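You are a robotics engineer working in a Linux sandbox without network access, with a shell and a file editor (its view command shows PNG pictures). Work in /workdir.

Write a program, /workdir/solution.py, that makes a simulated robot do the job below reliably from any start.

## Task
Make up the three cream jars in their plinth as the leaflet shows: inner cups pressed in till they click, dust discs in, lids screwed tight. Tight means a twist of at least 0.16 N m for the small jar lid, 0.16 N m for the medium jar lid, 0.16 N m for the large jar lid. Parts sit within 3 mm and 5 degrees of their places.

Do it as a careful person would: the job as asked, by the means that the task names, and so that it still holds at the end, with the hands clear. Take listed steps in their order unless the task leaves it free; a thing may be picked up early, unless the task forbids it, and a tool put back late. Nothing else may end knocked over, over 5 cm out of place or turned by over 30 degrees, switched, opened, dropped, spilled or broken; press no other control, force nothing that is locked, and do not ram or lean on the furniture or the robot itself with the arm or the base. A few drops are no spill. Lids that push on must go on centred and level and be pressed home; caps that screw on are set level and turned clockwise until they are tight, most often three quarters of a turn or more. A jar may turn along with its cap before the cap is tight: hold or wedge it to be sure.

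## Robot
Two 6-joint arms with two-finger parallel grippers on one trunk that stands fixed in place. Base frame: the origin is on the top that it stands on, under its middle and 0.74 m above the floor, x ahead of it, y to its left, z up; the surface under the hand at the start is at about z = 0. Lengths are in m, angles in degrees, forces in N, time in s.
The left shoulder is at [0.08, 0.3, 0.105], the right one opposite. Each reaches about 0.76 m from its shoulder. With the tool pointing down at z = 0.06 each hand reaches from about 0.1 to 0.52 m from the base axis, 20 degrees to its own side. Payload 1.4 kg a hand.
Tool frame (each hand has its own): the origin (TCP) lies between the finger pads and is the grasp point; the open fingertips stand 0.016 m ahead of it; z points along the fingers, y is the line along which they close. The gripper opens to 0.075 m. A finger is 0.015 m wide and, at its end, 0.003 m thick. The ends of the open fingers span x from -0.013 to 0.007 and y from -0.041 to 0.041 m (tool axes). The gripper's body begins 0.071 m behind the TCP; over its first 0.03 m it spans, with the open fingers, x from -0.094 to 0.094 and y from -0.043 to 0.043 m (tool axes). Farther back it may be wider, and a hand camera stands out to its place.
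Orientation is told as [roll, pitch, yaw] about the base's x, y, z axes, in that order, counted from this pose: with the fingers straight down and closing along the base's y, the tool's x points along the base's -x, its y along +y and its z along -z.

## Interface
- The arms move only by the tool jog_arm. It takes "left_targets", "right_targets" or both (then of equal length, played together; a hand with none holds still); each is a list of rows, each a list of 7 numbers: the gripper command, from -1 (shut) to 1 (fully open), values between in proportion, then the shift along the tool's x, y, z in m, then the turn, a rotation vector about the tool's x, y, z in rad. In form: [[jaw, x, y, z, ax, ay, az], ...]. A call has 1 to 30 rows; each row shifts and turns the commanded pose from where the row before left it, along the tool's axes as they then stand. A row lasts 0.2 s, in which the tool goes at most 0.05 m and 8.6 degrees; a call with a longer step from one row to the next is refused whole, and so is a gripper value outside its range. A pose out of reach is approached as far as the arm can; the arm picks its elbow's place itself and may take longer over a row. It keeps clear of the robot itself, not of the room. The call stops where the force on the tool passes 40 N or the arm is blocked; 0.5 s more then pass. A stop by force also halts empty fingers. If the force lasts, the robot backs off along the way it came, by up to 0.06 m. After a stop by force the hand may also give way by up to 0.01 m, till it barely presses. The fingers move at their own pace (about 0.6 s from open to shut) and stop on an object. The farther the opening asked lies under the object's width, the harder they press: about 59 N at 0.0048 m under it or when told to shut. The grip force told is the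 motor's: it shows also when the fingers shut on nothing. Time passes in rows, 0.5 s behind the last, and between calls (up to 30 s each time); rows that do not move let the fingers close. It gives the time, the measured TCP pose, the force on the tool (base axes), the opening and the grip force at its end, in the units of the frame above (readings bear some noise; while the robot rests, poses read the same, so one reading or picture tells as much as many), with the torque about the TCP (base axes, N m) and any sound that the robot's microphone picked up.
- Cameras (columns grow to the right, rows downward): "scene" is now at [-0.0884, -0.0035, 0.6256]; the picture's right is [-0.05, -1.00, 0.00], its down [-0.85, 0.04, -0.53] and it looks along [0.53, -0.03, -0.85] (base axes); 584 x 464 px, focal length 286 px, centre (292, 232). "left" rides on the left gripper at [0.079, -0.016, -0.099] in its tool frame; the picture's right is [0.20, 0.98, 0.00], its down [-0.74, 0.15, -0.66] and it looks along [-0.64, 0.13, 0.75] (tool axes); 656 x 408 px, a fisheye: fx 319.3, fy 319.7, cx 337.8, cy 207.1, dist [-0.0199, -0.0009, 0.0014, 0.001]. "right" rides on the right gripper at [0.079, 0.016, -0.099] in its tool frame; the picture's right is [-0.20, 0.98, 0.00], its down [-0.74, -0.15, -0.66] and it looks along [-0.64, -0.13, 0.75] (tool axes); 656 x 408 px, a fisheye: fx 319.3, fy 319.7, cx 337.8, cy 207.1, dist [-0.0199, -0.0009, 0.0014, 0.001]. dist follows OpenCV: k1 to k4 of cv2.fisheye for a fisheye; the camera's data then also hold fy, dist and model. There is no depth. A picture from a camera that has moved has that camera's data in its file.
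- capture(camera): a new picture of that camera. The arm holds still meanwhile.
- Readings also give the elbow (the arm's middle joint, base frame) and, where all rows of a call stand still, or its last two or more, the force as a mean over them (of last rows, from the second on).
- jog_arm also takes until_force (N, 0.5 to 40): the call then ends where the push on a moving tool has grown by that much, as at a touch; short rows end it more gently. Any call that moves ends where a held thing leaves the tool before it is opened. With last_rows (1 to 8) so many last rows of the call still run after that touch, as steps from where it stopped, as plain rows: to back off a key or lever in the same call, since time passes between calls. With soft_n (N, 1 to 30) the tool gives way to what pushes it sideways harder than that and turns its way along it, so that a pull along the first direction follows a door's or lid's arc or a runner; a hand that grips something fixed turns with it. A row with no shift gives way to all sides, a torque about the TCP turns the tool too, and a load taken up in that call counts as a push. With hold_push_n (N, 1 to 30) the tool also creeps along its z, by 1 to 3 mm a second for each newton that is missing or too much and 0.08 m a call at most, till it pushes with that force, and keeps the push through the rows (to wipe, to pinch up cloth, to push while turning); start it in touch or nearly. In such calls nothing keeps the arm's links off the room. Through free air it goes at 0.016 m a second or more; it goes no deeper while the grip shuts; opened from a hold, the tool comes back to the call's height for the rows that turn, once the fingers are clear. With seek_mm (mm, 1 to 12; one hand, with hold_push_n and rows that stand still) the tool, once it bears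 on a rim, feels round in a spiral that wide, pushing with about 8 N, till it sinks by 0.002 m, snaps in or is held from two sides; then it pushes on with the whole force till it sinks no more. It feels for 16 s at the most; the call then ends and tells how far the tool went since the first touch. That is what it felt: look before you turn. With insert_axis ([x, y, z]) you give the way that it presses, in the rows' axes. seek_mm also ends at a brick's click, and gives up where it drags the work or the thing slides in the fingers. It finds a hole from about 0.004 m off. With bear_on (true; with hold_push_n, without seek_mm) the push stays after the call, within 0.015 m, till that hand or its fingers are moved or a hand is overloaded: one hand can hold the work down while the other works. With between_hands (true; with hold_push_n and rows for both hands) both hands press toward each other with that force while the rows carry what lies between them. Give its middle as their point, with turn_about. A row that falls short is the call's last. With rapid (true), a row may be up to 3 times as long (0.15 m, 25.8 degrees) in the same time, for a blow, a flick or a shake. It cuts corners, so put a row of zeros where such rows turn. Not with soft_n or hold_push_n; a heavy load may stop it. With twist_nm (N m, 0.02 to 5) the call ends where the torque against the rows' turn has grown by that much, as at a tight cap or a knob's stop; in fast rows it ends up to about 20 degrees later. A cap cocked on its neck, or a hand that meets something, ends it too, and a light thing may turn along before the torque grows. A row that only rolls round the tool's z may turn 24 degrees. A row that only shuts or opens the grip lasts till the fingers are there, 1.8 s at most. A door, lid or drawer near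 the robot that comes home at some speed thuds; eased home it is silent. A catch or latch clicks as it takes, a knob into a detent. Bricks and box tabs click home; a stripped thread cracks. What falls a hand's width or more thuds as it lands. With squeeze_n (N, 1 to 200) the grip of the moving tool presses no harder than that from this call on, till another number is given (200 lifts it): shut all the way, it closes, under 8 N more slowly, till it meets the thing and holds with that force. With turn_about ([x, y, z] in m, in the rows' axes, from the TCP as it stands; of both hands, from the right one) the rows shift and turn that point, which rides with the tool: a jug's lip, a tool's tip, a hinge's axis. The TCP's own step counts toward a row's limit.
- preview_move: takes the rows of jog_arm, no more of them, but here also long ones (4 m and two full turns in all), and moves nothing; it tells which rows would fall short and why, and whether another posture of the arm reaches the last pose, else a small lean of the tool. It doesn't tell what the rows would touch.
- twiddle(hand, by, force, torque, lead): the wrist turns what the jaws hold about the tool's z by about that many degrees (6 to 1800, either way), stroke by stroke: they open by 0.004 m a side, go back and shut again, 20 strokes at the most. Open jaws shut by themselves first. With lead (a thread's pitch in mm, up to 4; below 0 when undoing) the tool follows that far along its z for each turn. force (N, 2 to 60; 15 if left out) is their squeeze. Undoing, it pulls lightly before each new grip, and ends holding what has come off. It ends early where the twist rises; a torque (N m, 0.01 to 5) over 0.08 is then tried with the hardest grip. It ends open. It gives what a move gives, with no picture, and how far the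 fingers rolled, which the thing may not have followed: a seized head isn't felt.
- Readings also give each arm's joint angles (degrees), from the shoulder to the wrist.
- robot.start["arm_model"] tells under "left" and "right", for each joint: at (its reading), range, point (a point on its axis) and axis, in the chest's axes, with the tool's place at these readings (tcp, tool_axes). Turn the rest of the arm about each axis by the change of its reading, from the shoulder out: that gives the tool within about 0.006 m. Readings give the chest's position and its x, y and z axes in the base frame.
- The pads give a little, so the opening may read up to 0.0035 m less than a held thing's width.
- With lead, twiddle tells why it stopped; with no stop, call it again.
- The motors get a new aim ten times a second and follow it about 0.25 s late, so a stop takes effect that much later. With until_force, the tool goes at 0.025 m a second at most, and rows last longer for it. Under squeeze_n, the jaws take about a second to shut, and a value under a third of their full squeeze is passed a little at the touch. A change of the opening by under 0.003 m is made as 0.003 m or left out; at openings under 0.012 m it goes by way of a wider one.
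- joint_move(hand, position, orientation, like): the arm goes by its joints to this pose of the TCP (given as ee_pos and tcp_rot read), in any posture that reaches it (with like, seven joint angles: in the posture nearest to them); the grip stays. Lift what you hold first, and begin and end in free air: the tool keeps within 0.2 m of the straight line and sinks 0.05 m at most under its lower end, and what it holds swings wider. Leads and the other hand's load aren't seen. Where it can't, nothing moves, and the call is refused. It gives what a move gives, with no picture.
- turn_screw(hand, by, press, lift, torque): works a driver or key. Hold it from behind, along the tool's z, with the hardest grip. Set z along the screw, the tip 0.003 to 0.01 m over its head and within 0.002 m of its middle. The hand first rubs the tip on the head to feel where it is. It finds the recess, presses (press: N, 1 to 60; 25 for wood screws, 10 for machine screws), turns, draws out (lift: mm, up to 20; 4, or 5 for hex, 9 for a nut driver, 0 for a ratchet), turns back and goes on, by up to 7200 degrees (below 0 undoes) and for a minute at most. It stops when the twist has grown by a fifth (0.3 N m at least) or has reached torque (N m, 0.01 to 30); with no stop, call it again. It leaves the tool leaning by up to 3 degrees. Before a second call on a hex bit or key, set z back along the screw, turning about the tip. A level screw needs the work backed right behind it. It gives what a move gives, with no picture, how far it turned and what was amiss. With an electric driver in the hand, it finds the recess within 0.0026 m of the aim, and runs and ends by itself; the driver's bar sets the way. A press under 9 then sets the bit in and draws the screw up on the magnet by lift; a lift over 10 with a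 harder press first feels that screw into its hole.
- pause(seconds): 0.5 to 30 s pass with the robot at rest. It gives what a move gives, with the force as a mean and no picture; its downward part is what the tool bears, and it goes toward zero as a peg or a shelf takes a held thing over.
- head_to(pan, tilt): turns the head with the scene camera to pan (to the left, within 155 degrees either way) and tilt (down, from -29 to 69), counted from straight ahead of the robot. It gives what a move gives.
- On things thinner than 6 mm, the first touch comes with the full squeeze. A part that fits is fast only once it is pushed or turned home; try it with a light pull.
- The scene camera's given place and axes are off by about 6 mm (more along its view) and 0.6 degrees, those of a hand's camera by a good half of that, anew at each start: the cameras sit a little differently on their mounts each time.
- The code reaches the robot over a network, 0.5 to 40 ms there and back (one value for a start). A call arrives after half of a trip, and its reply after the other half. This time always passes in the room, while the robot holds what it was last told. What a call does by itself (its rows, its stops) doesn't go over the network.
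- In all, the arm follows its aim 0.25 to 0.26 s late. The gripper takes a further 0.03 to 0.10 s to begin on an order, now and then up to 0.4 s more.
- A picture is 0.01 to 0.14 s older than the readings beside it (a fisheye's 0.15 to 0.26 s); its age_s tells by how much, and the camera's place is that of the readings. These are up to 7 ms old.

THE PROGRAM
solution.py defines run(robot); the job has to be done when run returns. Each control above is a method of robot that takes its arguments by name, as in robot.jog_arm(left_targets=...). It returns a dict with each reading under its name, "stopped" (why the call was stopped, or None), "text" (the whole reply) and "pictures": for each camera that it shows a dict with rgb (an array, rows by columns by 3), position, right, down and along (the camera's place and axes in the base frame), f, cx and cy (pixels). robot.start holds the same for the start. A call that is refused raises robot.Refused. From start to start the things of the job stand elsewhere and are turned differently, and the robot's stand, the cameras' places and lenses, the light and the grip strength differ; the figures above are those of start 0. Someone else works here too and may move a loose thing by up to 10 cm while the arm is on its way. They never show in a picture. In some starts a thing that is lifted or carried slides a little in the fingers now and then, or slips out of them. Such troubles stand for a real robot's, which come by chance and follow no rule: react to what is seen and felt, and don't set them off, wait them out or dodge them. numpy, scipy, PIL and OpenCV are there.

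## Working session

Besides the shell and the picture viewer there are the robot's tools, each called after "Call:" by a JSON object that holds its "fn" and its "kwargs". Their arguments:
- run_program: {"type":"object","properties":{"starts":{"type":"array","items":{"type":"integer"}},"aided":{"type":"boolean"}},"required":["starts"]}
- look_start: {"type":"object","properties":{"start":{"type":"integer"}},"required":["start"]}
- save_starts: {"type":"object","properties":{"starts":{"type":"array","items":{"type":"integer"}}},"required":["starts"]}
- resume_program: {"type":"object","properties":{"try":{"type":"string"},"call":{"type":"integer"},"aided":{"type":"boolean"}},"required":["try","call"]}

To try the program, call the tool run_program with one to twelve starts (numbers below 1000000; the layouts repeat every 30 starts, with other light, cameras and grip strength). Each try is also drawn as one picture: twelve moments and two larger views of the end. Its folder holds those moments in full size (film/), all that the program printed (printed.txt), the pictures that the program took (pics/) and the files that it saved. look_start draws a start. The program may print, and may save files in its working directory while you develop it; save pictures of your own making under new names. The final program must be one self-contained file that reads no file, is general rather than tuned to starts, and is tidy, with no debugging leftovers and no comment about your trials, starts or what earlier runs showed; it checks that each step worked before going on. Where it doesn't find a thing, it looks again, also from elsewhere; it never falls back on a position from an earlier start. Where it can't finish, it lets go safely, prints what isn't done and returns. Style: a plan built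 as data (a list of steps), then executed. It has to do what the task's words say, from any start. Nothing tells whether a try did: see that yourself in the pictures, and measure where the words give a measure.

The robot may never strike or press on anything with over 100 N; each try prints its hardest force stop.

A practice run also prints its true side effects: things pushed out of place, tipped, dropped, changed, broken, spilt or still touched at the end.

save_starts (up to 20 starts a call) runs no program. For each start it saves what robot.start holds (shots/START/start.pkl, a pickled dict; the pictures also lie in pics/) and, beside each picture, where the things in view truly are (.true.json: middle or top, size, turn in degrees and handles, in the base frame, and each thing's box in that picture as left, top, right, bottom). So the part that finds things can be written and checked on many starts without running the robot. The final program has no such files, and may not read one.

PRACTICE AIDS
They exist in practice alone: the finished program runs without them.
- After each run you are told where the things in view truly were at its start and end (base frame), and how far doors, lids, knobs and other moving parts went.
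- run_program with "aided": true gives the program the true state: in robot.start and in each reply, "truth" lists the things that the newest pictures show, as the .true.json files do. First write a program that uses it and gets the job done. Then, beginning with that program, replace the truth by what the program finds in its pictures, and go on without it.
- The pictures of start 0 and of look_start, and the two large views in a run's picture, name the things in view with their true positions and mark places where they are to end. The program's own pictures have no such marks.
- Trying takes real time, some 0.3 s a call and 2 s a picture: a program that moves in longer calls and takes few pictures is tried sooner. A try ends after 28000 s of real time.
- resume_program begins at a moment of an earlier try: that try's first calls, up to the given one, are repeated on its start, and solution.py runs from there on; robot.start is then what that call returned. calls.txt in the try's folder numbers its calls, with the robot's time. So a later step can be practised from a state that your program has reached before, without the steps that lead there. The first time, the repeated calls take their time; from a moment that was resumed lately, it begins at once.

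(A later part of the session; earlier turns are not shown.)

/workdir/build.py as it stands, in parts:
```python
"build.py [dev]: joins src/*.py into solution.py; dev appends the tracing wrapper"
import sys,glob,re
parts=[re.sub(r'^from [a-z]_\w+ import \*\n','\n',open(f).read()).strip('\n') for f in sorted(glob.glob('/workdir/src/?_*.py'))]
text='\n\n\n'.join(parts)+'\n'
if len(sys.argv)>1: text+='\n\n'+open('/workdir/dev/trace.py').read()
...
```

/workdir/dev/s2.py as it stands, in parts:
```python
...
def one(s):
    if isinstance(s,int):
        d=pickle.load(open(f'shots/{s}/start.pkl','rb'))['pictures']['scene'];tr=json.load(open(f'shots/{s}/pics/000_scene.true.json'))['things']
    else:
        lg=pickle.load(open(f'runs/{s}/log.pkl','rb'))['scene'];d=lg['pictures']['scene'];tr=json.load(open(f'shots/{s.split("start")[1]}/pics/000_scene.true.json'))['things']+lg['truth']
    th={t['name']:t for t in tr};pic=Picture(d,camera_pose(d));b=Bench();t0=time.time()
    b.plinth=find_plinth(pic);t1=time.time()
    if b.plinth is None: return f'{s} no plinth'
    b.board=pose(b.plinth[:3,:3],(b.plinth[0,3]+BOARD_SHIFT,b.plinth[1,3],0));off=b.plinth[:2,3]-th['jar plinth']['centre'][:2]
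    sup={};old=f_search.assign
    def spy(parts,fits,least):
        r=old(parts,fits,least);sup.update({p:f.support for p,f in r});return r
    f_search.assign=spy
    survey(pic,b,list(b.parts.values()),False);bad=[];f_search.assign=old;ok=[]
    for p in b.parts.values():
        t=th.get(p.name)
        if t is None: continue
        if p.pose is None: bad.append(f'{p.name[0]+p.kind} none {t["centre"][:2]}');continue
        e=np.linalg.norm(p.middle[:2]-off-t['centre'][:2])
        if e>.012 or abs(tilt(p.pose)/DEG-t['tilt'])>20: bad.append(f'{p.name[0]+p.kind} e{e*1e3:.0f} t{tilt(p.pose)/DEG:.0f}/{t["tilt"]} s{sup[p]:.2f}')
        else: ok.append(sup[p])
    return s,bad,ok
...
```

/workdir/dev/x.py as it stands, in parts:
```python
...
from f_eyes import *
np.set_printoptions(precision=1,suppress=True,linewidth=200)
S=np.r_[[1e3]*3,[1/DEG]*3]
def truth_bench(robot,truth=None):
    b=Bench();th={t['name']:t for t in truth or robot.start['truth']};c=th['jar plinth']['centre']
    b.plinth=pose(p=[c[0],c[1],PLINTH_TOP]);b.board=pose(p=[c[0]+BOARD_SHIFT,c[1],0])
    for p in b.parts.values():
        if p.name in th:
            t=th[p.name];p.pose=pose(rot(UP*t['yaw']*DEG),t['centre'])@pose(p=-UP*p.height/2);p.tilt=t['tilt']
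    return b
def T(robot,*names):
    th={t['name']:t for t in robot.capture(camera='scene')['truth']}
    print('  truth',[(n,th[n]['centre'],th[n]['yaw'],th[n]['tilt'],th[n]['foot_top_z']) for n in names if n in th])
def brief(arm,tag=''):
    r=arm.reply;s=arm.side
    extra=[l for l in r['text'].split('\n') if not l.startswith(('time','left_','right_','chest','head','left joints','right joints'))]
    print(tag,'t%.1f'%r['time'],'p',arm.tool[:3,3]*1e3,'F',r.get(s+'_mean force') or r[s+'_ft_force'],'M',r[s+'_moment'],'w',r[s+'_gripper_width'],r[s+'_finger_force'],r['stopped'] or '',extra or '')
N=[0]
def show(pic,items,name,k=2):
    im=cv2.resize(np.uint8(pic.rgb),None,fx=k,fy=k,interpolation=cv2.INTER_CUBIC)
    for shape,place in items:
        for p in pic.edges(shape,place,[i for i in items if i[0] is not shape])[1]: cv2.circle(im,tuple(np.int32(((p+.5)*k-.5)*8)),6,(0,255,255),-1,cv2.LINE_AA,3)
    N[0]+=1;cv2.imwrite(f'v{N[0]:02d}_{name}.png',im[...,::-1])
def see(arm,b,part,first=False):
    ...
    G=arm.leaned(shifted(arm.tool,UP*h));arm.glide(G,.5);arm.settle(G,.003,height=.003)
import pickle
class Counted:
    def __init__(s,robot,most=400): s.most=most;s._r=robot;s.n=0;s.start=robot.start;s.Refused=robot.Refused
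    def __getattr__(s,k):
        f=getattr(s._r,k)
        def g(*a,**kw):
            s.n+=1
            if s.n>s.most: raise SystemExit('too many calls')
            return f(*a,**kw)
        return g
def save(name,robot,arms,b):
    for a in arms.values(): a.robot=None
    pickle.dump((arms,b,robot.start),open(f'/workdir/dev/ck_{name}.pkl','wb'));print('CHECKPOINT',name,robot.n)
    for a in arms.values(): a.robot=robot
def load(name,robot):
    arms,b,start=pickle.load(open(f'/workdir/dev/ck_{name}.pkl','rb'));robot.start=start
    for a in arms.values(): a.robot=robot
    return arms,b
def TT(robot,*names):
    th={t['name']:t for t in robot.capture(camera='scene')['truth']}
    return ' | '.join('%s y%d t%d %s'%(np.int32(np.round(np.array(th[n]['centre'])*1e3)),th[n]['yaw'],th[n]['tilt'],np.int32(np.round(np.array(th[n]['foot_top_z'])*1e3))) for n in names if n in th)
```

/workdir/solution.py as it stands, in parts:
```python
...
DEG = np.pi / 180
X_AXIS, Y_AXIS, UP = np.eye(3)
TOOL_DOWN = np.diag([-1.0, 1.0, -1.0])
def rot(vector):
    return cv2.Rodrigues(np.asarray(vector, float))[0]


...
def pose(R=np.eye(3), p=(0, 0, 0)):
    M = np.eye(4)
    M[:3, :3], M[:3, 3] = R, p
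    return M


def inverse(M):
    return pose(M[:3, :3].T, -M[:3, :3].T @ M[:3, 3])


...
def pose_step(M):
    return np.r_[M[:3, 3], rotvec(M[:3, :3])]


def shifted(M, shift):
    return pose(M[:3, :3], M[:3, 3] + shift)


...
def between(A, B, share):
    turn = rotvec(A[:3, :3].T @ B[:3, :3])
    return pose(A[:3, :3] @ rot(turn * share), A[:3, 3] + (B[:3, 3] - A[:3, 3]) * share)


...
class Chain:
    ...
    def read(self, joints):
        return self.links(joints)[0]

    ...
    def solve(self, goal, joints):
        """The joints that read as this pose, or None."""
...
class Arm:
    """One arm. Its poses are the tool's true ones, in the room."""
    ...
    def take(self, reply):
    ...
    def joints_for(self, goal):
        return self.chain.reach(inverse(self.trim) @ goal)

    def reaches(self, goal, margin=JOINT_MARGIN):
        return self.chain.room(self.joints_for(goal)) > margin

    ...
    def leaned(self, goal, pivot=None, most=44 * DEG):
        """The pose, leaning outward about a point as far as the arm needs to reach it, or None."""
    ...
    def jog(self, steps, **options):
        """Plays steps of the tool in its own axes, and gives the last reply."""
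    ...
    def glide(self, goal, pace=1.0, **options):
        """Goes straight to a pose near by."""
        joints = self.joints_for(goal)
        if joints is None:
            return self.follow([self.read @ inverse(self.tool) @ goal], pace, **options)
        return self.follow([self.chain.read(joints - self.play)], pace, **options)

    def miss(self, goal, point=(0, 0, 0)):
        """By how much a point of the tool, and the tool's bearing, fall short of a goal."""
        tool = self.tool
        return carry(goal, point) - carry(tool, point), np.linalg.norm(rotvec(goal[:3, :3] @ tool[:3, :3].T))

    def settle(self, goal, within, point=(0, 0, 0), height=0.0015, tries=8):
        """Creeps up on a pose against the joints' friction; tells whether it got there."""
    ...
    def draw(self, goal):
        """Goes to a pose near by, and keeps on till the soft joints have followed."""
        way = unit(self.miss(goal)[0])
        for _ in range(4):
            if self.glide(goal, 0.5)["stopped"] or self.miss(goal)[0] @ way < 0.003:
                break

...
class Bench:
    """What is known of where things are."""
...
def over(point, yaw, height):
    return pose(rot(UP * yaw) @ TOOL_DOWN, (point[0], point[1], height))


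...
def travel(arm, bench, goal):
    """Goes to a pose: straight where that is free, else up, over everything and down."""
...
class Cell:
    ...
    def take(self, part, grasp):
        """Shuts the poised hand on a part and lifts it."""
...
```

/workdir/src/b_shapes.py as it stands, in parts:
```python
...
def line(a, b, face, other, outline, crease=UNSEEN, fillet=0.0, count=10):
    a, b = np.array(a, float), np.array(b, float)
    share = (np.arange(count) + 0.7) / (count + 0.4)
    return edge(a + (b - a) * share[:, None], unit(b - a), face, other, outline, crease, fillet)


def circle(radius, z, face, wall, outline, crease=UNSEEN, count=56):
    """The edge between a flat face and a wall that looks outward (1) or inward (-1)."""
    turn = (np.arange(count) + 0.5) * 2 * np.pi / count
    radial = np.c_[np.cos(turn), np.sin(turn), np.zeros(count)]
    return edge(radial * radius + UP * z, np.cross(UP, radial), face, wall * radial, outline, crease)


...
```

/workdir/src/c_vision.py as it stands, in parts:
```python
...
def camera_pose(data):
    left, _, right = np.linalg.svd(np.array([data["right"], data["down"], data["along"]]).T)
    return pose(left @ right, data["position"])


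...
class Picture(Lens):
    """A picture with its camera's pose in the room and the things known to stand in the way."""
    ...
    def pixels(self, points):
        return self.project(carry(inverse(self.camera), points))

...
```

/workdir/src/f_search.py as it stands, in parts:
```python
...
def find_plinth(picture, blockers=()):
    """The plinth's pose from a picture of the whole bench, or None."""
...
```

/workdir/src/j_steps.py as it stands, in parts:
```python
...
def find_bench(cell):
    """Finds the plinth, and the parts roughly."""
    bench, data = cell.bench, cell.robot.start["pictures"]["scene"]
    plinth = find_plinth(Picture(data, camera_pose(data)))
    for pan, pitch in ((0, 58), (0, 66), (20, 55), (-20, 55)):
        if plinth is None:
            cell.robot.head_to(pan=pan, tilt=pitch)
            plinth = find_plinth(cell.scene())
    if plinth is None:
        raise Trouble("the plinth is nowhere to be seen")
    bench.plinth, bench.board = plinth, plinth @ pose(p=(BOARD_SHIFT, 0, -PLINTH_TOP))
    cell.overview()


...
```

```bash
cd /workdir && cat > /tmp/w.py <<'EOF'
import sys,pickle,json;sys.path.insert(0,'src')
from j_steps import *
ims=[]
for s in (19,9,3,1):
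    st=pickle.load(open(f'shots/{s}/start.pkl','rb'));d=st['pictures']['scene'];pic=Picture(d,camera_pose(d))
    pl=find_plinth(pic)
    g=np.mgrid[0.9:-0.3:-0.003,1.0:-1.0:-0.003].transpose(1,2,0)
    P=np.insert(g+pl[:2,3]*(0,1),2,0,axis=2)
    im=cv2.remap(np.uint8(pic.rgb),np.float32(pic.pixels(P)),None,cv2.INTER_LINEAR)
    for y in np.arange(-0.9,0.91,0.1):
        c=int((1.0-y)/0.003);cv2.line(im,(c,0),(c,14),(255,0,0),1);cv2.putText(im,'%.1f'%y,(c-12,26),0,0.35,(255,255,0),1)
    for x in np.arange(-0.2,0.9,0.1):
        r=int((0.9-x)/0.003);cv2.line(im,(650,r),(667,r),(255,0,0),1);cv2.putText(im,'%.1f'%x,(625,r+4),0,0.35,(255,255,0),1)
    cv2.putText(im,f'{s} {pl[:2,3].round(3)}',(5,390),0,0.5,(255,255,0),1)
    ims.append(im)
cv2.imwrite('/tmp/w.png',np.vstack([np.hstack(ims[:2]),np.hstack(ims[2:])])[...,::-1])
EOF
OMP_NUM_THREADS=1 python3 /tmp/w.py
```

```text
(no output)
```

View /tmp/w.png

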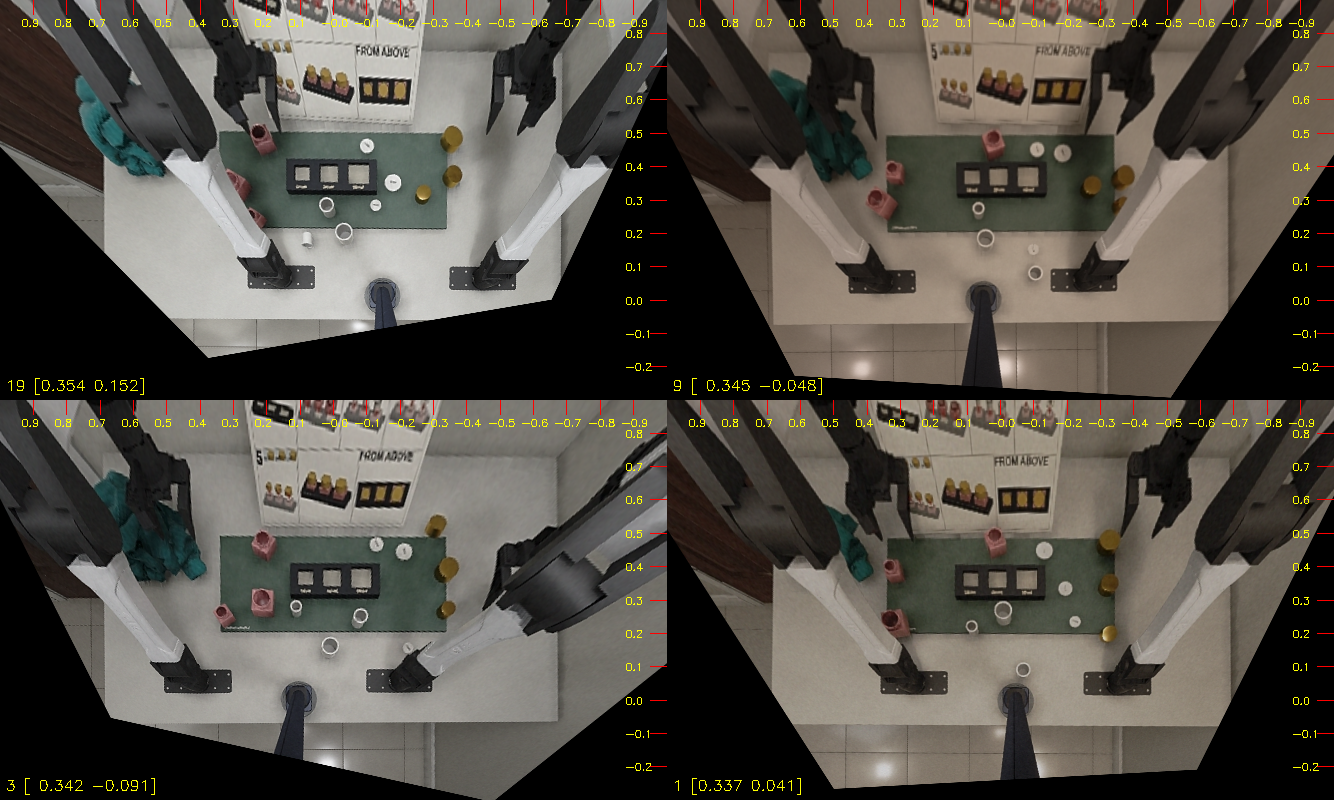

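```bash
cd /workdir && for r in runs/015_*; do echo $r; grep "seated" $r/log.txt | cut -d' ' -f1,5- | cut -c1-100 | sed 's/TRUE//; s/  */ /g' | awk '{printf "%s | ", $0} END {print ""}' | sed 's/seated //g; s/\[0.0[0-9]*, 0.0[0-9]*\]//g; s/y-*[0-9.]*//g; s/\[ *34[0-9]\. *-*[0-9]*\. */[/g' | cut -c1-900; done
```

```text
runs/015_start0
895 h-0.4 t0.5 s0.76/86 [44.] t0   | 940 h-1.1 t0.6 s0.77/90 [41.] t0   | 984 h0.8 t1.3 s0.84/92 [49.] t0   | 1005 h0.5 t0.1 s0.87/97 [47.] t0   | 1041 h0.9 t0.5 s0.86/95 [46.] t0   | 1060 h0.1 t0.8 s0.89/99 [45.] t0   | 1106 h1.3 t0.2 s0.91/92 [69.] t0   | 1223 h1.8 t0.4 s0.88/91 [64.] t0   | 1335 h3.9 t1.6 s0.53/46 [68.] t0   | 1385 h-0.2 t0.5 s0.91/63 [64.] t0   | 1478 h4.2 t1.9 s0.63/56 [73.] t0   | 1519 h0.8 t1.1 s0.90/62 [69.] t0   | 
runs/015_start1
502 h-0.7 t0.2 s0.78/89 [45.] t0   | 584 h-1.2 t0.3 s0.78/91 [44.] t0   | 699 h-1.6 t0.3 s0.78/92 [41.] t0   | 765 h1.3 t0.6 s0.90/99 [50.] t0   | 788 h0.8 t0.3 s0.87/96 [49.] t0   | 870 h3.3 t2.3 s0.81/89 [49.] t0   | 894 None s0.78/86 [47.] t0   | 913 None s0.77/85 [47.] t0   | 935 h-0.0 t0.5 s0.88/97 [47.] t0   | 971 h1.0 t0.7 s0.90/100 [46.] t0   | 997 h-0.2 t0.2 s0.84/94 [45.] t0   | 1034 h-2.4 t1.5 s0.80/33 [72.] t0   | 1175 h1.7 t0.0 s0.75/75 [69.] t0   | 1374 h3.5 t3.5 s0.74/76 [64.] t0   | 1377 h2.9 t4.3 s0.76/78 [64.] t0   | 1410 h1.6 t0.5 s0.86/88 [64.] t0   | 1644 h2.5 t0.3 s0.58/52 [68.] t0   | 1683 h0.2 t0.5 s0.69/56 [64.] t0   | 1904 h4.2 t1.1 s0.64/54 [73.] t0   | 1949 h-0.1 t0.5 s0.75/68 [69.] t0   | 1998 h3.1 t0.6 s0.71/60 [75.] t0   | 2038 h-1.0 t0.5 s0.82/54 [72.] t0   | 
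runs/015_start19

runs/015_start2
134 h-0.3 t0.5 s0.78/90 [45.] t0   | 205 h-0.7 t0.4 s0.77/90 [44.] t0   | 269 h-1.3 t0.5 s0.77/90 [41.] t0   | 314 h0.8 t0.6 s0.85/94 [50.] t0   | 339 h-0.1 t0.1 s0.89/98 [49.] t0   | 390 h1.9 t0.8 s0.91/101 [49.] t0   | 417 h0.6 t0.7 s0.90/100 [47.] t0   | 453 None s0.88/98 [46.] t0   | 456 None s0.90/100 [46.] t0   | 566 None s0.91/101 [56.] t0   | 571 None s0.92/103 [56.] t0   | 655 h9.4 t1.7 s0.89/99 [56.] t0   | 674 h8.7 t1.4 s0.88/98 [55.] t0   | 692 h8.6 t2.1 s0.87/97 [55.] t0   | 711 h9.4 t0.8 s0.90/101 [55.] t0   | 732 None s0.27/26 [55.] t0   | 752 None s0.90/100 [54.] t9   | 772 None s0.91/101 [54.] t7   | 807 h2.1 t0.3 s0.90/90 [72.] t0   | 1174 h1.3 t1.3 s0.73/77 [69.] t0   | 1254 h4.1 t0.9 s0.67/51 [73.] t0   | 1304 h-0.2 t0.5 s0.86/68 [69.] t0   | 1347 None s0.77/65 [75.] t0   | 1350 h0.4 t0.8 s0.87/75 [75.] t0   | 1393 h-1.6 t0.1 s0.89/59 [72.] t0   | 
runs/015_start22
160 h-1.0 t0.1 s0.76/86 [45.] t0   | 226 h-0.5 t0.2 s0.69/81 [44.] t0   | 320 h-1.5 t0.5 s0.72/84 [41.] t0   | 363 h0.8 t0.5 s0.83/92 [50.] t0   | 379 h-0.3 t0.6 s0.81/90 [49.] t0   | 648 h-0.8 t1.5 s0.94/36 [46.] t0   | 669 h0.3 t0.6 s0.89/98 [45.] t0   | 756 h0.6 t0.3 s0.91/91 [72.] t0   | 900 h2.6 t0.8 s0.71/75 [64.] t0   | 907 None s0.72/75 [64.] t0   | 1010 h2.9 t4.3 s0.77/80 [64.] t0   | 1016 None s0.84/80 [64.] t0   | 1100 h2.4 t0.9 s0.80/82 [64.] t0   | 1105 h2.6 t0.6 s0.85/87 [64.] t0   | 1150 None s0.81/82 [64.] t0   | 1155 None s0.79/82 [64.] t0   | 1239 h1.0 t0.9 s0.88/89 [64.] t0   | 1610 h3.5 t1.3 s0.72/64 [75.] t0   | 1646 h0.9 t0.1 s0.75/63 [72.] t0   | 
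runs/015_start23
125 h-0.6 t0.2 s0.75/89 [45.] t0   | 214 h-1.1 t0.3 s0.76/90 [44.] t0   | 292 h-0.1 t1.2 s0.66/73 [41.] t0   | 332 h1.0 t0.8 s0.89/98 [50.] t0   | 352 h0.4 t0.5 s0.85/58 [49.] t0   | 396 h1.1 t0.6 s0.86/95 [49.] t0   | 414 h0.6 t0.1 s0.90/99 [47.] t0   | 461 h0.6 t0.4 s0.86/94 [46.] t0   | 489 h0.3 t0.9 s0.83/92 [45.] t0   | 539 h2.9 t0.8 s0.80/83 [72.] t0   | 542 h2.3 t0.8 s0.77/77 [72.] t0   | 583 h0.7 t0.8 s0.92/95 [72.] t0   | 621 h3.2 t1.7 s0.78/80 [69.] t0   | 624 h2.3 t0.6 s0.86/88 [69.] t0   | 673 h2.8 t0.6 s0.84/85 [69.] t0   | 679 h2.8 t0.6 s0.82/85 [69.] t0   | 725 h1.9 t0.4 s0.88/89 [69.] t0   | 815 h1.2 t0.6 s0.86/88 [64.] t0   | 898 h0.9 t0.5 s0.51/45 [68.] t0   | 945 h-0.8 t0.5 s0.91/64 [64.] t0   | 996 h3.4 t0.8 s0.66/58 [72.] t0   | 1036 h-0.2 t0.7 s0.84/53 [69.] t0   | 1082 h3.0 t1.3 s0.65/57 [75.] t0   | 1122 h0.2 t0.3 s0.86/54 [72.] t0   | 
runs/015_start3
100 h-0.7 t0.3 s0.76/85 [45.] t0   | 187 h-0.6 t0.5 s0.73/84 [44.] t0   | 227 h-1.9 t0.3 s0.71/71 [41.] t0   | 271 h1.1 t0.7 s0.86/95 [50.] t0   | 292 h0.8 t0.4 s0.83/92 [49.] t0   | 342 h0.8 t0.5 s0.87/96 [49.] t0   | 360 h0.3 t0.6 s0.84/93 [47.] t0   | 406 h1.8 t0.7 s0.82/92 [46.] t0   | 434 h0.3 t1.4 s0.89/49 [45.] t0   | 564 h1.2 t0.9 s0.76/78 [72.] t0   | 636 h1.2 t0.6 s0.88/88 [69.] t0   | 871 h3.7 t1.1 s0.67/58 [72.] t0   | 912 h0.7 t0.2 s0.67/57 [69.] t0   | 951 h3.7 t0.5 s0.67/59 [75.] t0   | 991 h0.8 t0.3 s0.72/62 [72.] t0   | 
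runs/015_start4
163 h-0.9 t0.2 s0.76/87 [45.] t0   | 262 h-0.8 t0.3 s0.73/85 [44.] t0   | 309 h-0.3 t0.7 s0.75/83 [41.] t0   | 420 h1.6 t0.3 s0.87/96 [50.] t0   | 439 h-0.1 t0.6 s0.88/78 [49.] t0   | 510 h1.7 t0.4 s0.88/97 [49.] t0   | 535 h-0.3 t0.5 s0.85/95 [47.] t0   | 572 h1.0 t0.2 s0.91/100 [46.] t0   | 598 h-0.1 t0.4 s0.89/98 [45.] t0   | 642 h1.6 t0.6 s0.87/87 [72.] t0   | 688 h2.2 t1.0 s0.88/90 [69.] t0   | 691 h2.2 t0.6 s0.87/88 [69.] t0   | 751 h0.9 t0.2 s0.81/83 [69.] t0   | 792 h2.3 t0.4 s0.89/91 [64.] t0   | 795 h2.5 t0.3 s0.84/87 [64.] t0   | 848 h2.3 t0.6 s0.81/83 [64.] t0   | 853 h3.8 t1.9 s0.80/82 [64.] t0   | 890 h2.3 t1.1 s0.82/84 [64.] t0   | 895 h4.8 t2.2 s0.75/77 [64.] t0   | 942 h2.5 t1.2 s0.79/82 [64.] t0   | 947 h5.1 t2.7 s0.73/76 [64.] t0   | 985 h2.3 t0.9 s0.77/79 [64.] t0   | 990 h4.2 t4.0 s0.82/84 [64.] t0   | 1033 h1.0 t0.4 s0.80/82 [64.] t0   | 1211 h2.3 t1.2 s0.52/45 [68.
runs/015_start5
99 h-0.8 t0.4 s0.75/83 [45.] t0   | 348 h0.2 t1.0 s0.72/84 [41.] t0   | 394 h1.9 t0.1 s0.88/97 [50.] t0   | 420 h0.7 t0.2 s0.89/98 [49.] t0   | 471 h0.8 t0.6 s0.89/98 [46.] t0   | 488 h0.1 t0.2 s0.87/96 [45.] t0   | 579 h1.5 t2.1 s0.79/79 [72.] t0   | 652 h3.5 t0.3 s0.70/71 [64.] t0   | 655 h3.5 t1.3 s0.74/75 [64.] t0   | 724 h3.3 t4.7 s0.79/82 [64.] t0   | 729 h4.1 t4.3 s0.80/81 [64.] t0   | 783 h3.0 t1.0 s0.85/88 [64.] t0   | 788 h3.9 t1.3 s0.82/83 [64.] t0   | 874 h2.4 t0.8 s0.78/80 [64.] t0   | 879 h3.6 t4.3 s0.79/81 [64.] t0   | 1025 h3.0 t0.9 s0.79/81 [64.] t0   | 1030 h4.2 t0.5 s0.77/79 [64.] t0   | 1096 h2.7 t0.3 s0.80/82 [64.] t0   | 1158 h3.8 t0.5 s0.68/60 [75.] t0   | 1195 h-0.3 t0.9 s0.85/54 [72.] t0   | 
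runs/015_start6
999 h-1.1 t0.2 s0.80/93 [44.] t0   | 1129 h-0.8 t0.8 s0.65/80 [41.] t0   | 1184 h0.1 t1.2 s0.88/98 [49.] t0   | 1205 h-0.2 t0.6 s0.88/97 [47.] t0   | 1273 h1.4 t0.8 s0.84/87 [69.] t0   | 1333 h3.0 t0.9 s0.68/62 [72.] t0   | 1370 h0.0 t0.2 s0.78/70 [69.] t0   | 
runs/015_start7
106 h-1.5 t0.1 s0.81/88 [45.] t0   | 165 h-1.2 t0.1 s0.77/87 [44.] t0   | 199 h-2.3 t0.8 s0.79/91 [41.] t0   | 238 h1.9 t0.4 s0.87/96 [50.] t0   | 264 h0.5 t0.6 s0.88/97 [49.] t0   | 321 h0.7 t0.7 s0.91/101 [49.] t0   | 348 h-0.0 t0.4 s0.89/98 [47.] t0   | 390 h0.5 t0.8 s0.89/99 [46.] t0   | 409 h1.0 t1.5 s0.86/81 [45.] t0   | 487 h1.2 t0.3 s0.79/81 [72.] t0   | 654 h2.4 t3.2 s0.80/81 [69.] t0   | 657 h3.0 t2.7 s0.84/87 [69.] t0   | 703 h1.5 t1.0 s0.81/83 [69.] t0   | 878 h3.9 t0.9 s0.62/52 [73.] t0   | 921 h0.2 t0.3 s0.75/68 [69.] t0   | 971 h3.0 t0.9 s0.75/67 [75.] t0   | 1009 h-0.6 t0.3 s0.89/61 [72.] t0   | 
runs/015_start9
145 h-0.8 t0.0 s0.78/89 [45.] t0   | 226 h-0.8 t0.3 s0.77/89 [44.] t0   | 266 h-0.7 t0.4 s0.72/73 [41.] t0   | 328 h1.2 t0.3 s0.88/97 [50.] t0   | 352 h-0.0 t0.4 s0.87/96 [49.] t0   | 436 h0.8 t0.7 s0.91/101 [49.] t0   | 459 h-0.0 t0.6 s0.86/95 [47.] t0   | 521 h0.9 t1.8 s0.89/99 [46.] t0   | 544 h1.0 t0.3 s0.87/61 [45.] t0   | 588 h1.5 t0.1 s0.86/87 [72.] t0   | 651 h1.7 t1.0 s0.85/86 [69.] t0   | 694 h2.2 t0.8 s0.79/82 [64.] t0   | 776 h2.9 t1.5 s0.51/45 [68.] t0   | 824 h-0.3 t0.1 s0.91/63 [64.] t0   | 870 h3.2 t0.4 s0.69/62 [72.] t0   | 915 h0.1 t0.4 s0.84/54 [69.] t0   | 987 h3.7 t1.4 s0.68/60 [75.] t0   | 1031 h0.1 t0.7 s0.87/56 [72.] t0   | 
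```

```bash
cd /workdir && cp -r src bak/src_02 && python3 - <<'EOF'
import re,glob
parts=[re.sub(r'^from [a-z]_\w+ import \*\n','\n',open(f).read()).strip('\n') for f in sorted(glob.glob('/workdir/src/[a-d]_*.py'))]
open('solution.py','w').write('\n\n\n'.join(parts)+'''

import pickle
def run(robot):
    rng=np.random.default_rng(1); out=[]
    for side in ("left","right"):
        arm=Arm(robot,side); s=arm.sign
        cmd=arm.read.copy()
        for spot,yaw in (((0.34,s*0.06,0.14),-s*0.7),((0.2,s*0.2,0.12),-s*0.2),((0.27,s*0.3,0.12),0.8)):
            goal=pose(rot(UP*yaw)@TOOL_DOWN,spot)
            def go(goal):
                global cmd0
                step=pose_step(inverse(go.cmd)@goal)
                n=int(max(np.linalg.norm(step[:3])/0.02,np.linalg.norm(step[3:])/0.1))+1
                marks=[between(go.cmd,goal,k/n) for k in range(n+1)]
                r=arm.jog([pose_step(inverse(a)@b) for a,b in zip(marks,marks[1:])]); go.cmd=goal
                return r
            go.cmd=cmd
            go(goal); q=arm.chain.solve(goal,arm.joints); q0=q.copy()
            for k in range(60):
                size=rng.choice([0.15,0.5,1.5])*DEG
                if k%3==0: d=np.sign(rng.normal(size=6)-(q-q0)/(2*DEG))
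                q=q+d*size*rng.uniform(0.3,1,6)*[1,1,1,2,2,2]
                r=go(arm.chain.read(q))
                row=[side,spot,q.copy(),arm.joints.copy(),r[side+"_ft_force"],r["stopped"]]
                if k%10==9:
                    arm.take(robot.pause(seconds=1.0)); row.append(arm.joints.copy())
                out.append(row)
            cmd=go.cmd
        go(pose(TOOL_DOWN,(0.3,s*0.3,0.15)))
    pickle.dump(out,open("fr.pkl","wb"))
''')
EOF
```

```text
(no output)
```

Call:
{"fn": "run_program", "kwargs": {"starts": [0,6], "aided": true}}

```text
start 0: the program ran to its end; ended at 348 s after 404 calls; force stops 0; side effects: none; picture: runs/016_start0/film.png
truly, at the start (base frame, m): small outer jar middle [0.176, 0.179, 0.023], turned 132.0 degrees; small dust disc middle [0.277, -0.178, 0.016], turned -53.0 degrees; medium outer jar middle [0.437, 0.176, 0.03], turned -159.0 degrees; medium dust disc middle [0.456, 0.05, 0.016], turned -158.0 degrees; large outer jar middle [0.272, 0.302, 0.031], turned -157.0 degrees; large dust disc middle [0.45, -0.161, 0.016], turned -65.0 degrees; small inner cup middle [0.454, 0.246, 0.025], turned 109.0 degrees; small jar lid middle [0.195, -0.305, 0.018], turned -171.0 degrees; medium inner cup middle [0.17, -0.059, 0.02], turned -12.0 degrees; medium jar lid middle [0.335, -0.281, 0.021], turned -90.0 degrees; large inner cup middle [0.195, -0.127, 0.027], turned 0.0 degrees; large jar lid middle [0.43, -0.348, 0.019], turned 0.0 degrees; teal t-shirt middle [0.447, 0.518, 0.044], its own corners (two of the hem, then the upper outer ends) [[0.353, 0.509, 0.004], [0.457, 0.537, 0.002], [0.366, 0.389, 0.012], [0.378, 0.577, 0.001]], the middle of its top edge [0.557, 0.485, 0.004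], 12% lying open; jar plinth middle [0.343, -0.005, 0.02], turned -90.0 degrees; kit board middle [0.345, -0.005, 0.004], turned -90.0 degrees; cream jar leaflet middle [0.612, 0.005, 0.133], turned -90.0 degrees
truly, at the end (base frame, m): small outer jar middle [0.176, 0.179, 0.023], turned 132.0 degrees; small dust disc middle [0.277, -0.178, 0.016], turned -53.0 degrees; medium outer jar middle [0.437, 0.176, 0.03], turned -159.0 degrees; medium dust disc middle [0.456, 0.05, 0.016], turned -158.0 degrees; large outer jar middle [0.272, 0.302, 0.031], turned -157.0 degrees; large dust disc middle [0.45, -0.161, 0.016], turned -65.0 degrees; small inner cup middle [0.454, 0.246, 0.025], turned 109.0 degrees; small jar lid middle [0.195, -0.305, 0.018], turned -171.0 degrees; medium inner cup middle [0.17, -0.059, 0.02], turned -12.0 degrees; medium jar lid middle [0.335, -0.281, 0.021], turned -90.0 degrees; large inner cup middle [0.195, -0.127, 0.027], turned 0.0 degrees; large jar lid middle [0.43, -0.348, 0.019], turned 0.0 degrees; teal t-shirt middle [0.447, 0.518, 0.044], its own corners (two of the hem, then the upper outer ends) [[0.353, 0.509, 0.004], [0.457, 0.537, 0.002], [0.366, 0.389, 0.012], [0.378, 0.577, 0.001]], the middle of its top edge [0.557, 0.485, 0.004], 12% lying open; jar plinth middle [0.343, -0.005, 0.02], turned -90.0 degrees; kit board middle [0.345, -0.005, 0.004], turned -90.0 degrees; cream jar leaflet middle [0.612, 0.005, 0.133], turned -90.0 degrees

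start 6: the program ran to its end; ended at 342 s after 404 calls; force stops 0; side effects: none; picture: runs/016_start6/film.png
truly, at the start (base frame, m): small outer jar middle [0.089, 0.1, 0.019], turned -51.0 degrees; small dust disc middle [0.131, -0.128, 0.008], turned -102.0 degrees; medium outer jar middle [0.461, 0.052, 0.03], turned -98.0 degrees; medium dust disc middle [0.44, -0.057, 0.016], turned 9.0 degrees; large outer jar middle [0.377, 0.177, 0.031], turned -18.0 degrees; large dust disc middle [0.4, -0.225, 0.016], turned 173.0 degrees; small inner cup middle [0.249, 0.031, 0.025], turned -90.0 degrees; small jar lid middle [0.251, -0.399, 0.018], turned 94.0 degrees; medium inner cup middle [0.12, -0.038, 0.02], turned 127.0 degrees; medium jar lid middle [0.32, -0.413, 0.017], turned -116.0 degrees; large inner cup middle [0.192, -0.224, 0.026], turned 128.0 degrees; large jar lid middle [0.419, -0.405, 0.018], turned -73.0 degrees; teal t-shirt middle [0.447, 0.468, 0.044], its own corners (two of the hem, then the upper outer ends) [[0.353, 0.459, 0.004], [0.457, 0.487, 0.002], [0.366, 0.339, 0.012], [0.378, 0.527, 0.001]], the middle of its top edge [0.557, 0.435, 0.004], 12% lying open; jar plinth middle [0.343, -0.055, 0.02], turned -90.0 degrees; kit board middle [0.345, -0.055, 0.004], turned -90.0 degrees; cream jar leaflet middle [0.612, -0.051, 0.133], turned -90.0 degrees
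truly, at the end (base frame, m): small outer jar middle [0.089, 0.1, 0.019], turned -51.0 degrees; small dust disc middle [0.131, -0.128, 0.008], turned -102.0 degrees; medium outer jar middle [0.461, 0.052, 0.03], turned -98.0 degrees; medium dust disc middle [0.44, -0.057, 0.016], turned 9.0 degrees; large outer jar middle [0.377, 0.177, 0.031], turned -18.0 degrees; large dust disc middle [0.4, -0.225, 0.016], turned 173.0 degrees; small inner cup middle [0.249, 0.031, 0.025], turned -90.0 degrees; small jar lid middle [0.251, -0.399, 0.018], turned 94.0 degrees; medium inner cup middle [0.12, -0.038, 0.02], turned 127.0 degrees; medium jar lid middle [0.32, -0.413, 0.017], turned -116.0 degrees; large inner cup middle [0.192, -0.224, 0.026], turned 128.0 degrees; large jar lid middle [0.419, -0.405, 0.018], turned -73.0 degrees; teal t-shirt middle [0.447, 0.468, 0.044], its own corners (two of the hem, then the upper outer ends) [[0.353, 0.459, 0.004], [0.457, 0.487, 0.002], [0.366, 0.339, 0.012], [0.378, 0.527, 0.001]], the middle of its top edge [0.557, 0.435, 0.004], 12% lying open; jar plinth middle [0.343, -0.055, 0.02], turned -90.0 degrees; kit board middle [0.345, -0.055, 0.004], turned -90.0 degrees; cream jar leaflet middle [0.612, -0.051, 0.133], turned -90.0 degrees
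```

```bash
cd /workdir && cat > dev/fr.py <<'EOF'
import pickle,numpy as np,cv2
D=np.pi/180
rows=[]
for s in (0,6):
    out=pickle.load(open(f'/workdir/runs/016_start{s}/fr.pkl','rb'))
    print(s,[o[5] for o in out if o[5]], 'creep',np.abs([o[6]-o[3] for o in out if len(o)>6]).max(0)/D)
    for b in range(6):
        o=out[b*60:(b+1)*60];c=np.array([x[2] for x in o])/D;m=np.array([x[3] for x in o])/D
        e=c-m;dm=np.diff(m,axis=0);e=e[1:]
        print(o[0][0],o[0][1],' '.join('%5.2f+-%.2f(%.2f)'%((np.median(e[dm[:,j]>.03,j])+np.median(e[dm[:,j]<-.03,j]))/2,(np.median(e[dm[:,j]>.03,j])-np.median(e[dm[:,j]<-.03,j]))/2,np.std(e[dm[:,j]>.03,j])) for j in range(6)))
        if s==0 and b in(0,1,3):
            ims=[]
            for j in range(6):
                im=np.full((200,220,3),255,np.uint8)
                cc=c[:,j]-c[:,j].mean();mm=m[:,j]-c[:,j].mean();k=95/max(np.abs(cc).max(),np.abs(mm).max())
                P=np.int32(np.c_[110+cc*k,100-mm*k])
                cv2.line(im,(15,195),(205,5),(200,200,200));cv2.polylines(im,[P],False,(255,150,150))
                for p in P: cv2.circle(im,tuple(p),1,(0,0,200),-1)
                cv2.putText(im,'j%d %.1f'%(j,95/k),(3,12),0,.4,(0,0,0));ims.append(im)
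            rows.append(np.hstack(ims))
cv2.imwrite('/tmp/fr.png',np.vstack(rows))
EOF
python3 dev/fr.py
```

```text
0 [] creep [0.13736358 0.20681644 0.29781812 0.24811643 0.12895244 0.15178388]
left (0.34, 0.06, 0.14)  2.57+-0.16(0.43)  2.89+-0.31(0.50) -5.96+--0.23(0.81)  5.62+-0.24(1.11)  0.34+-0.23(0.36) -1.71+-0.28(0.39)
left (0.2, 0.2, 0.12)  1.26+-0.12(0.24)  2.23+-0.20(0.29) -5.23+-0.26(0.34)  5.62+-0.20(0.21)  0.64+-0.25(0.17) -3.13+-0.24(0.31)
left (0.27, 0.3, 0.12)  3.32+-0.21(0.29)  2.95+-0.19(0.41) -6.98+-0.31(0.38)  5.47+-0.23(0.28)  2.24+-0.30(0.16) -1.10+-0.21(0.23)
right (0.34, -0.06, 0.14) -0.11+-0.17(0.28)  0.39+-0.24(0.60) -3.71+-0.15(0.69)  5.68+--0.05(0.35)  0.46+-0.28(0.15)  1.09+-0.22(0.31)
right (0.2, -0.2, 0.12)  0.52+-0.10(0.24) -1.13+-0.18(0.30) -4.20+-0.33(0.22)  7.75+-0.26(0.27)  1.00+-0.28(0.21)  1.83+-0.29(0.27)
right (0.27, -0.3, 0.12) -0.34+-0.16(0.18) -1.54+-0.28(0.21) -3.95+-0.27(0.44)  7.36+-0.15(0.24)  1.90+-0.21(0.17)  0.80+-0.29(0.21)
6 [] creep [0.14300625 0.16826042 0.17428027 0.20658952 0.15678211 0.13725132]
left (0.34, 0.06, 0.14)  2.31+-0.16(0.40)  3.15+-0.34(0.50) -6.48+--0.01(1.00)  5.58+-0.40(1.10)  0.24+-0.30(0.36) -1.68+-0.27(0.44)
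left (0.2, 0.2, 0.12)  0.98+-0.08(0.30)  2.44+-0.29(0.35) -5.34+-0.25(0.41)  5.33+-0.28(0.18)  0.49+-0.28(0.32) -3.28+-0.25(0.32)
left (0.27, 0.3, 0.12)  3.22+-0.19(0.27)  3.15+-0.09(0.35) -6.82+-0.29(0.33)  5.17+-0.24(0.18)  2.05+-0.36(0.17) -1.03+-0.25(0.28)
right (0.34, -0.06, 0.14)  1.13+-0.09(0.21)  2.72+-0.31(0.33) -6.57+-0.05(0.91)  5.66+-0.21(0.55)  0.31+-0.27(0.25)  0.31+-0.24(0.23)
right (0.2, -0.2, 0.12)  1.77+-0.12(0.29)  1.30+-0.20(0.24) -4.71+-0.31(0.27)  5.24+-0.27(0.25)  0.74+-0.29(0.17)  1.03+-0.30(0.38)
right (0.27, -0.3, 0.12)  2.01+-0.11(0.17)  0.91+-0.21(0.31) -4.71+-0.43(0.23)  5.22+-0.25(0.21)  1.46+-0.21(0.16)  1.21+-0.22(0.24)
```

View /tmp/fr.png

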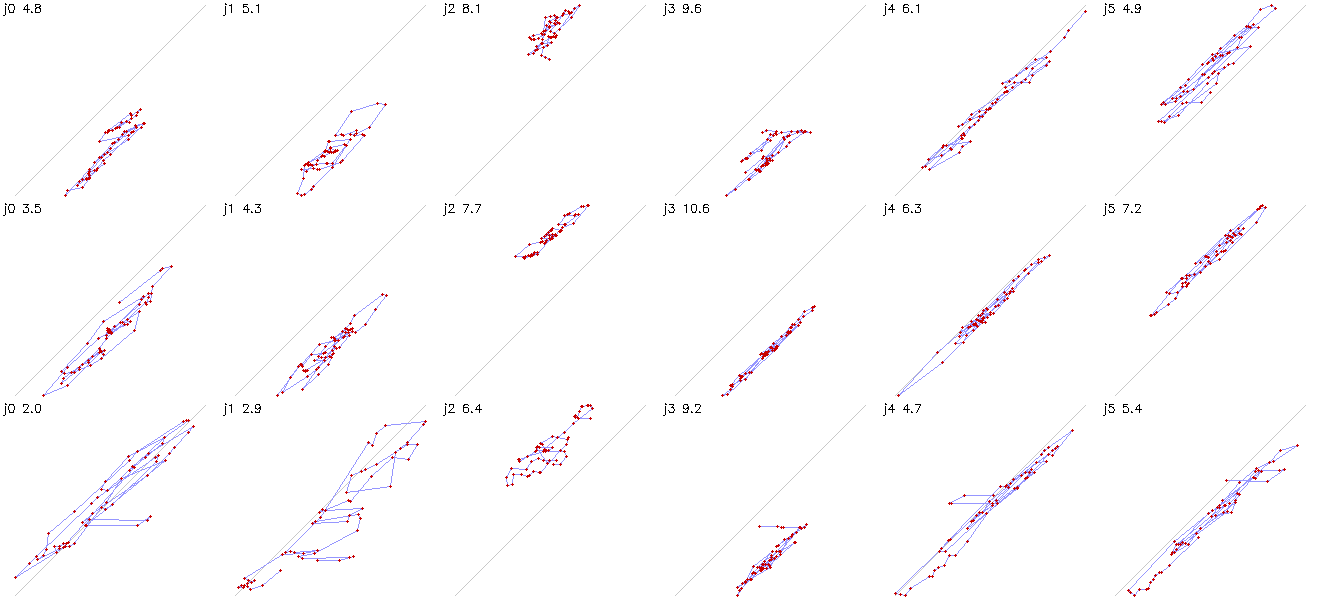

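```bash
cd /workdir && python3 - <<'EOF'
import re,glob
parts=[re.sub(r'^from [a-z]_\w+ import \*\n','\n',open(f).read()).strip('\n') for f in sorted(glob.glob('/workdir/src/[a-g]_*.py'))]
open('solution.py','w').write('\n\n\n'.join(parts)+'''

np.set_printoptions(precision=1,suppress=True,linewidth=200)
def run(robot):
    arm=Arm(robot,"right"); bench=Bench()
    std=[l.split(":")[0] for l in robot.pause(seconds=0.5)["text"].splitlines()]
    def show(tag,goal):
        print(tag,"miss",arm.miss(goal)[0]*1e3,"%.1f"%(arm.miss(goal)[1]/DEG),"q",arm.joints/DEG,"F",arm.reply["right_ft_force"],[l[:200] for l in arm.reply["text"].splitlines() if l.split(":")[0] not in std])
    print(arm.chain.limits.T/DEG)
    for spot,z,yaws in (((0.164,0.046),0.036,(139,49,-41)),((0.19,-0.26),0.03,(0,90)),((0.094,-0.155),0.03,(20,110))):
        for yaw in yaws:
            goal=over(spot,yaw*DEG,z)
            if not arm.reaches(goal): print(spot,yaw,"unreachable"); continue
            print(spot,yaw,arm.joints_for(goal)/DEG)
            travel(arm,bench,arm.leaned(shifted(goal,UP*0.1)))
            up=shifted(goal,UP*0.03)
            arm.glide(up,0.5); show(" up",up)
            arm.settle(up,0.0012,UP*0.01,0.003,tries=4); show(" settled",up)
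            for k in range(3):
                arm.glide(goal,0.3,until_force=10); show(" down",goal)
            arm.draw(shifted(goal,UP*0.07))
''')
EOF
```

```text
(no output)
```

Call:
{"fn": "run_program", "kwargs": {"starts": [0], "aided": true}}

```text
start 0: the program ran to its end; ended at 54 s after 34 calls; force stops 0; side effects: none; picture: runs/017_start0/film.png
truly, at the start (base frame, m): small outer jar middle [0.176, 0.179, 0.023], turned 132.0 degrees; small dust disc middle [0.277, -0.178, 0.016], turned -53.0 degrees; medium outer jar middle [0.437, 0.176, 0.03], turned -159.0 degrees; medium dust disc middle [0.456, 0.05, 0.016], turned -158.0 degrees; large outer jar middle [0.272, 0.302, 0.031], turned -157.0 degrees; large dust disc middle [0.45, -0.161, 0.016], turned -65.0 degrees; small inner cup middle [0.454, 0.246, 0.025], turned 109.0 degrees; small jar lid middle [0.195, -0.305, 0.018], turned -171.0 degrees; medium inner cup middle [0.17, -0.059, 0.02], turned -12.0 degrees; medium jar lid middle [0.335, -0.281, 0.021], turned -90.0 degrees; large inner cup middle [0.195, -0.127, 0.027], turned 0.0 degrees; large jar lid middle [0.43, -0.348, 0.019], turned 0.0 degrees; teal t-shirt middle [0.447, 0.518, 0.044], its own corners (two of the hem, then the upper outer ends) [[0.353, 0.509, 0.004], [0.457, 0.537, 0.002], [0.366, 0.389, 0.012], [0.378, 0.577, 0.001]], the middle of its top edge [0.557, 0.485, 0.004], 12% lying open; jar plinth middle [0.343, -0.005, 0.02], turned -90.0 degrees; kit board middle [0.345, -0.005, 0.004], turned -90.0 degrees; cream jar leaflet middle [0.612, 0.005, 0.133], turned -90.0 degrees
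truly, at the end (base frame, m): small outer jar middle [0.176, 0.179, 0.023], turned 132.0 degrees; small dust disc middle [0.277, -0.178, 0.016], turned -53.0 degrees; medium outer jar middle [0.437, 0.176, 0.03], turned -159.0 degrees; medium dust disc middle [0.456, 0.05, 0.016], turned -158.0 degrees; large outer jar middle [0.272, 0.302, 0.031], turned -157.0 degrees; large dust disc middle [0.45, -0.161, 0.016], turned -65.0 degrees; small inner cup middle [0.454, 0.246, 0.025], turned 109.0 degrees; small jar lid middle [0.195, -0.305, 0.018], turned -170.0 degrees; medium inner cup middle [0.17, -0.059, 0.02], turned -12.0 degrees; large inner cup middle [0.195, -0.127, 0.027], turned 0.0 degrees; teal t-shirt middle [0.447, 0.518, 0.044], its own corners (two of the hem, then the upper outer ends) [[0.353, 0.509, 0.004], [0.457, 0.537, 0.002], [0.366, 0.389, 0.012], [0.378, 0.577, 0.001]], the middle of its top edge [0.557, 0.485, 0.004], 12% lying open; jar plinth middle [0.343, -0.005, 0.02], turned -90.0 degrees; kit board middle [0.345, -0.005, 0.004], turned -90.0 degrees; cream jar leaflet middle [0.612, 0.005, 0.133], turned -90.0 degrees
1 107.3] F [0.4, -0.4, 1.2] ["right joints allow a turn about the tool's z of: [10.0, -230.0]"]
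 down miss [-0.  -0.2  1.2] 0.2 q [ 66.5  19.1 103.   58.1  89.1 107.3] F [0.7, 1.1, -0.3] ["right joints allow a turn about the tool's z of: [10.0, -230.0]"]
(0.19, -0.26) 0 [ 12.9 -16.9 141.   56.7  89.8  12.9]
 up miss [ 1.7  0.5 -3.2] 0.2 q [ 12.6 -19.6 135.   65.5  89.6  12.7] F [1.0, 1.6, 0.7] ["right joints allow a turn about the tool's z of: [80.0, -10.0]"]
 settled miss [-0.3  0.1 -0.2] 0.2 q [ 12.6 -18.9 135.2  64.6  89.6  12.6] F [0.8, -0.6, 0.9] ["right joints allow a turn about the tool's z of: [90.0, -10.0]"]
 down miss [  2.8   1.2 -17.9] 1.0 q [ 12.6 -18.  137.7  62.1  89.8  12.9] F [-1.7, -0.1, -0.8] ["right joints allow a turn about the tool's z of: [80.0, 0.0]", "stopped in row 3 (right hand): the force on the tool changed by as much as was asked; the commanded pose now lies on the row's line, as far along as the tool got"]
 down miss [  2.    1.4 -16.7] 1.1 q [ 13.  -17.7 137.8  61.8  90.1  13.1] F [0.2, 0.9, 0.1] ["right joints allow a turn about the tool's z of: [80.0, 0.0]", "stopped in row 2 (right hand): the force on the tool changed by as much as was asked; the commanded pose now lies on the row's line, as far along as the tool got"]
 down miss [  5.    2.3 -16.5] 1.4 q [ 13.2 -18.3 138.2  62.1  90.4  13.4] F [-0.2, -0.8, -0.4] ["right joints allow a turn about the tool's z of: [70.0, 0.0]", "stopped in row 2 (right hand): the force on the tool changed by as much as was asked; the commanded pose now lies on the row's line, as far along as the tool got"]
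(0.19, -0.26) 90 unreachable
(0.094, -0.155) 20 [ 64.8 -17.6 141.2  56.8  89.2  44.8]
 up miss [ 2.8  0.5 -0.5] 0.1 q [ 65.4 -20.2 135.6  64.9  89.1  45.2] F [-0.2, 1.1, 1.7] ["right joints allow a turn about the tool's z of: [0.0, -50.0]"]
 settled miss [1.  0.5 0.3] 0.1 q [ 64.7 -19.9 135.6  64.7  89.2  44.7] F [-0.4, 0.4, -0.2] ["right joints allow a turn about the tool's z of: [10.0, -50.0]"]
 down miss [-0.2 -0.6 -0.3] 0.2 q [ 64.7 -17.6 141.   56.9  89.2  45. ] F [0.1, -0.1, 2.0] ["right joints allow a turn about the tool's z of: [0.0, -40.0]"]
 down miss [-0.2 -0.5 -0.3] 0.2 q [ 64.7 -17.6 141.   56.9  89.2  45. ] F [-0.3, 1.0, 0.5] ["right joints allow a turn about the tool's z of: [0.0, -40.0]"]
 down miss [0.7 1.4 0.8] 0.2 q [ 64.6 -17.7 141.5  56.9  89.2  44.7] F [0.0, 1.9, -0.3] ["right joints allow a turn about the tool's z of: [0.0, -40.0]"]
(0.094, -0.155) 110 unreachable
```

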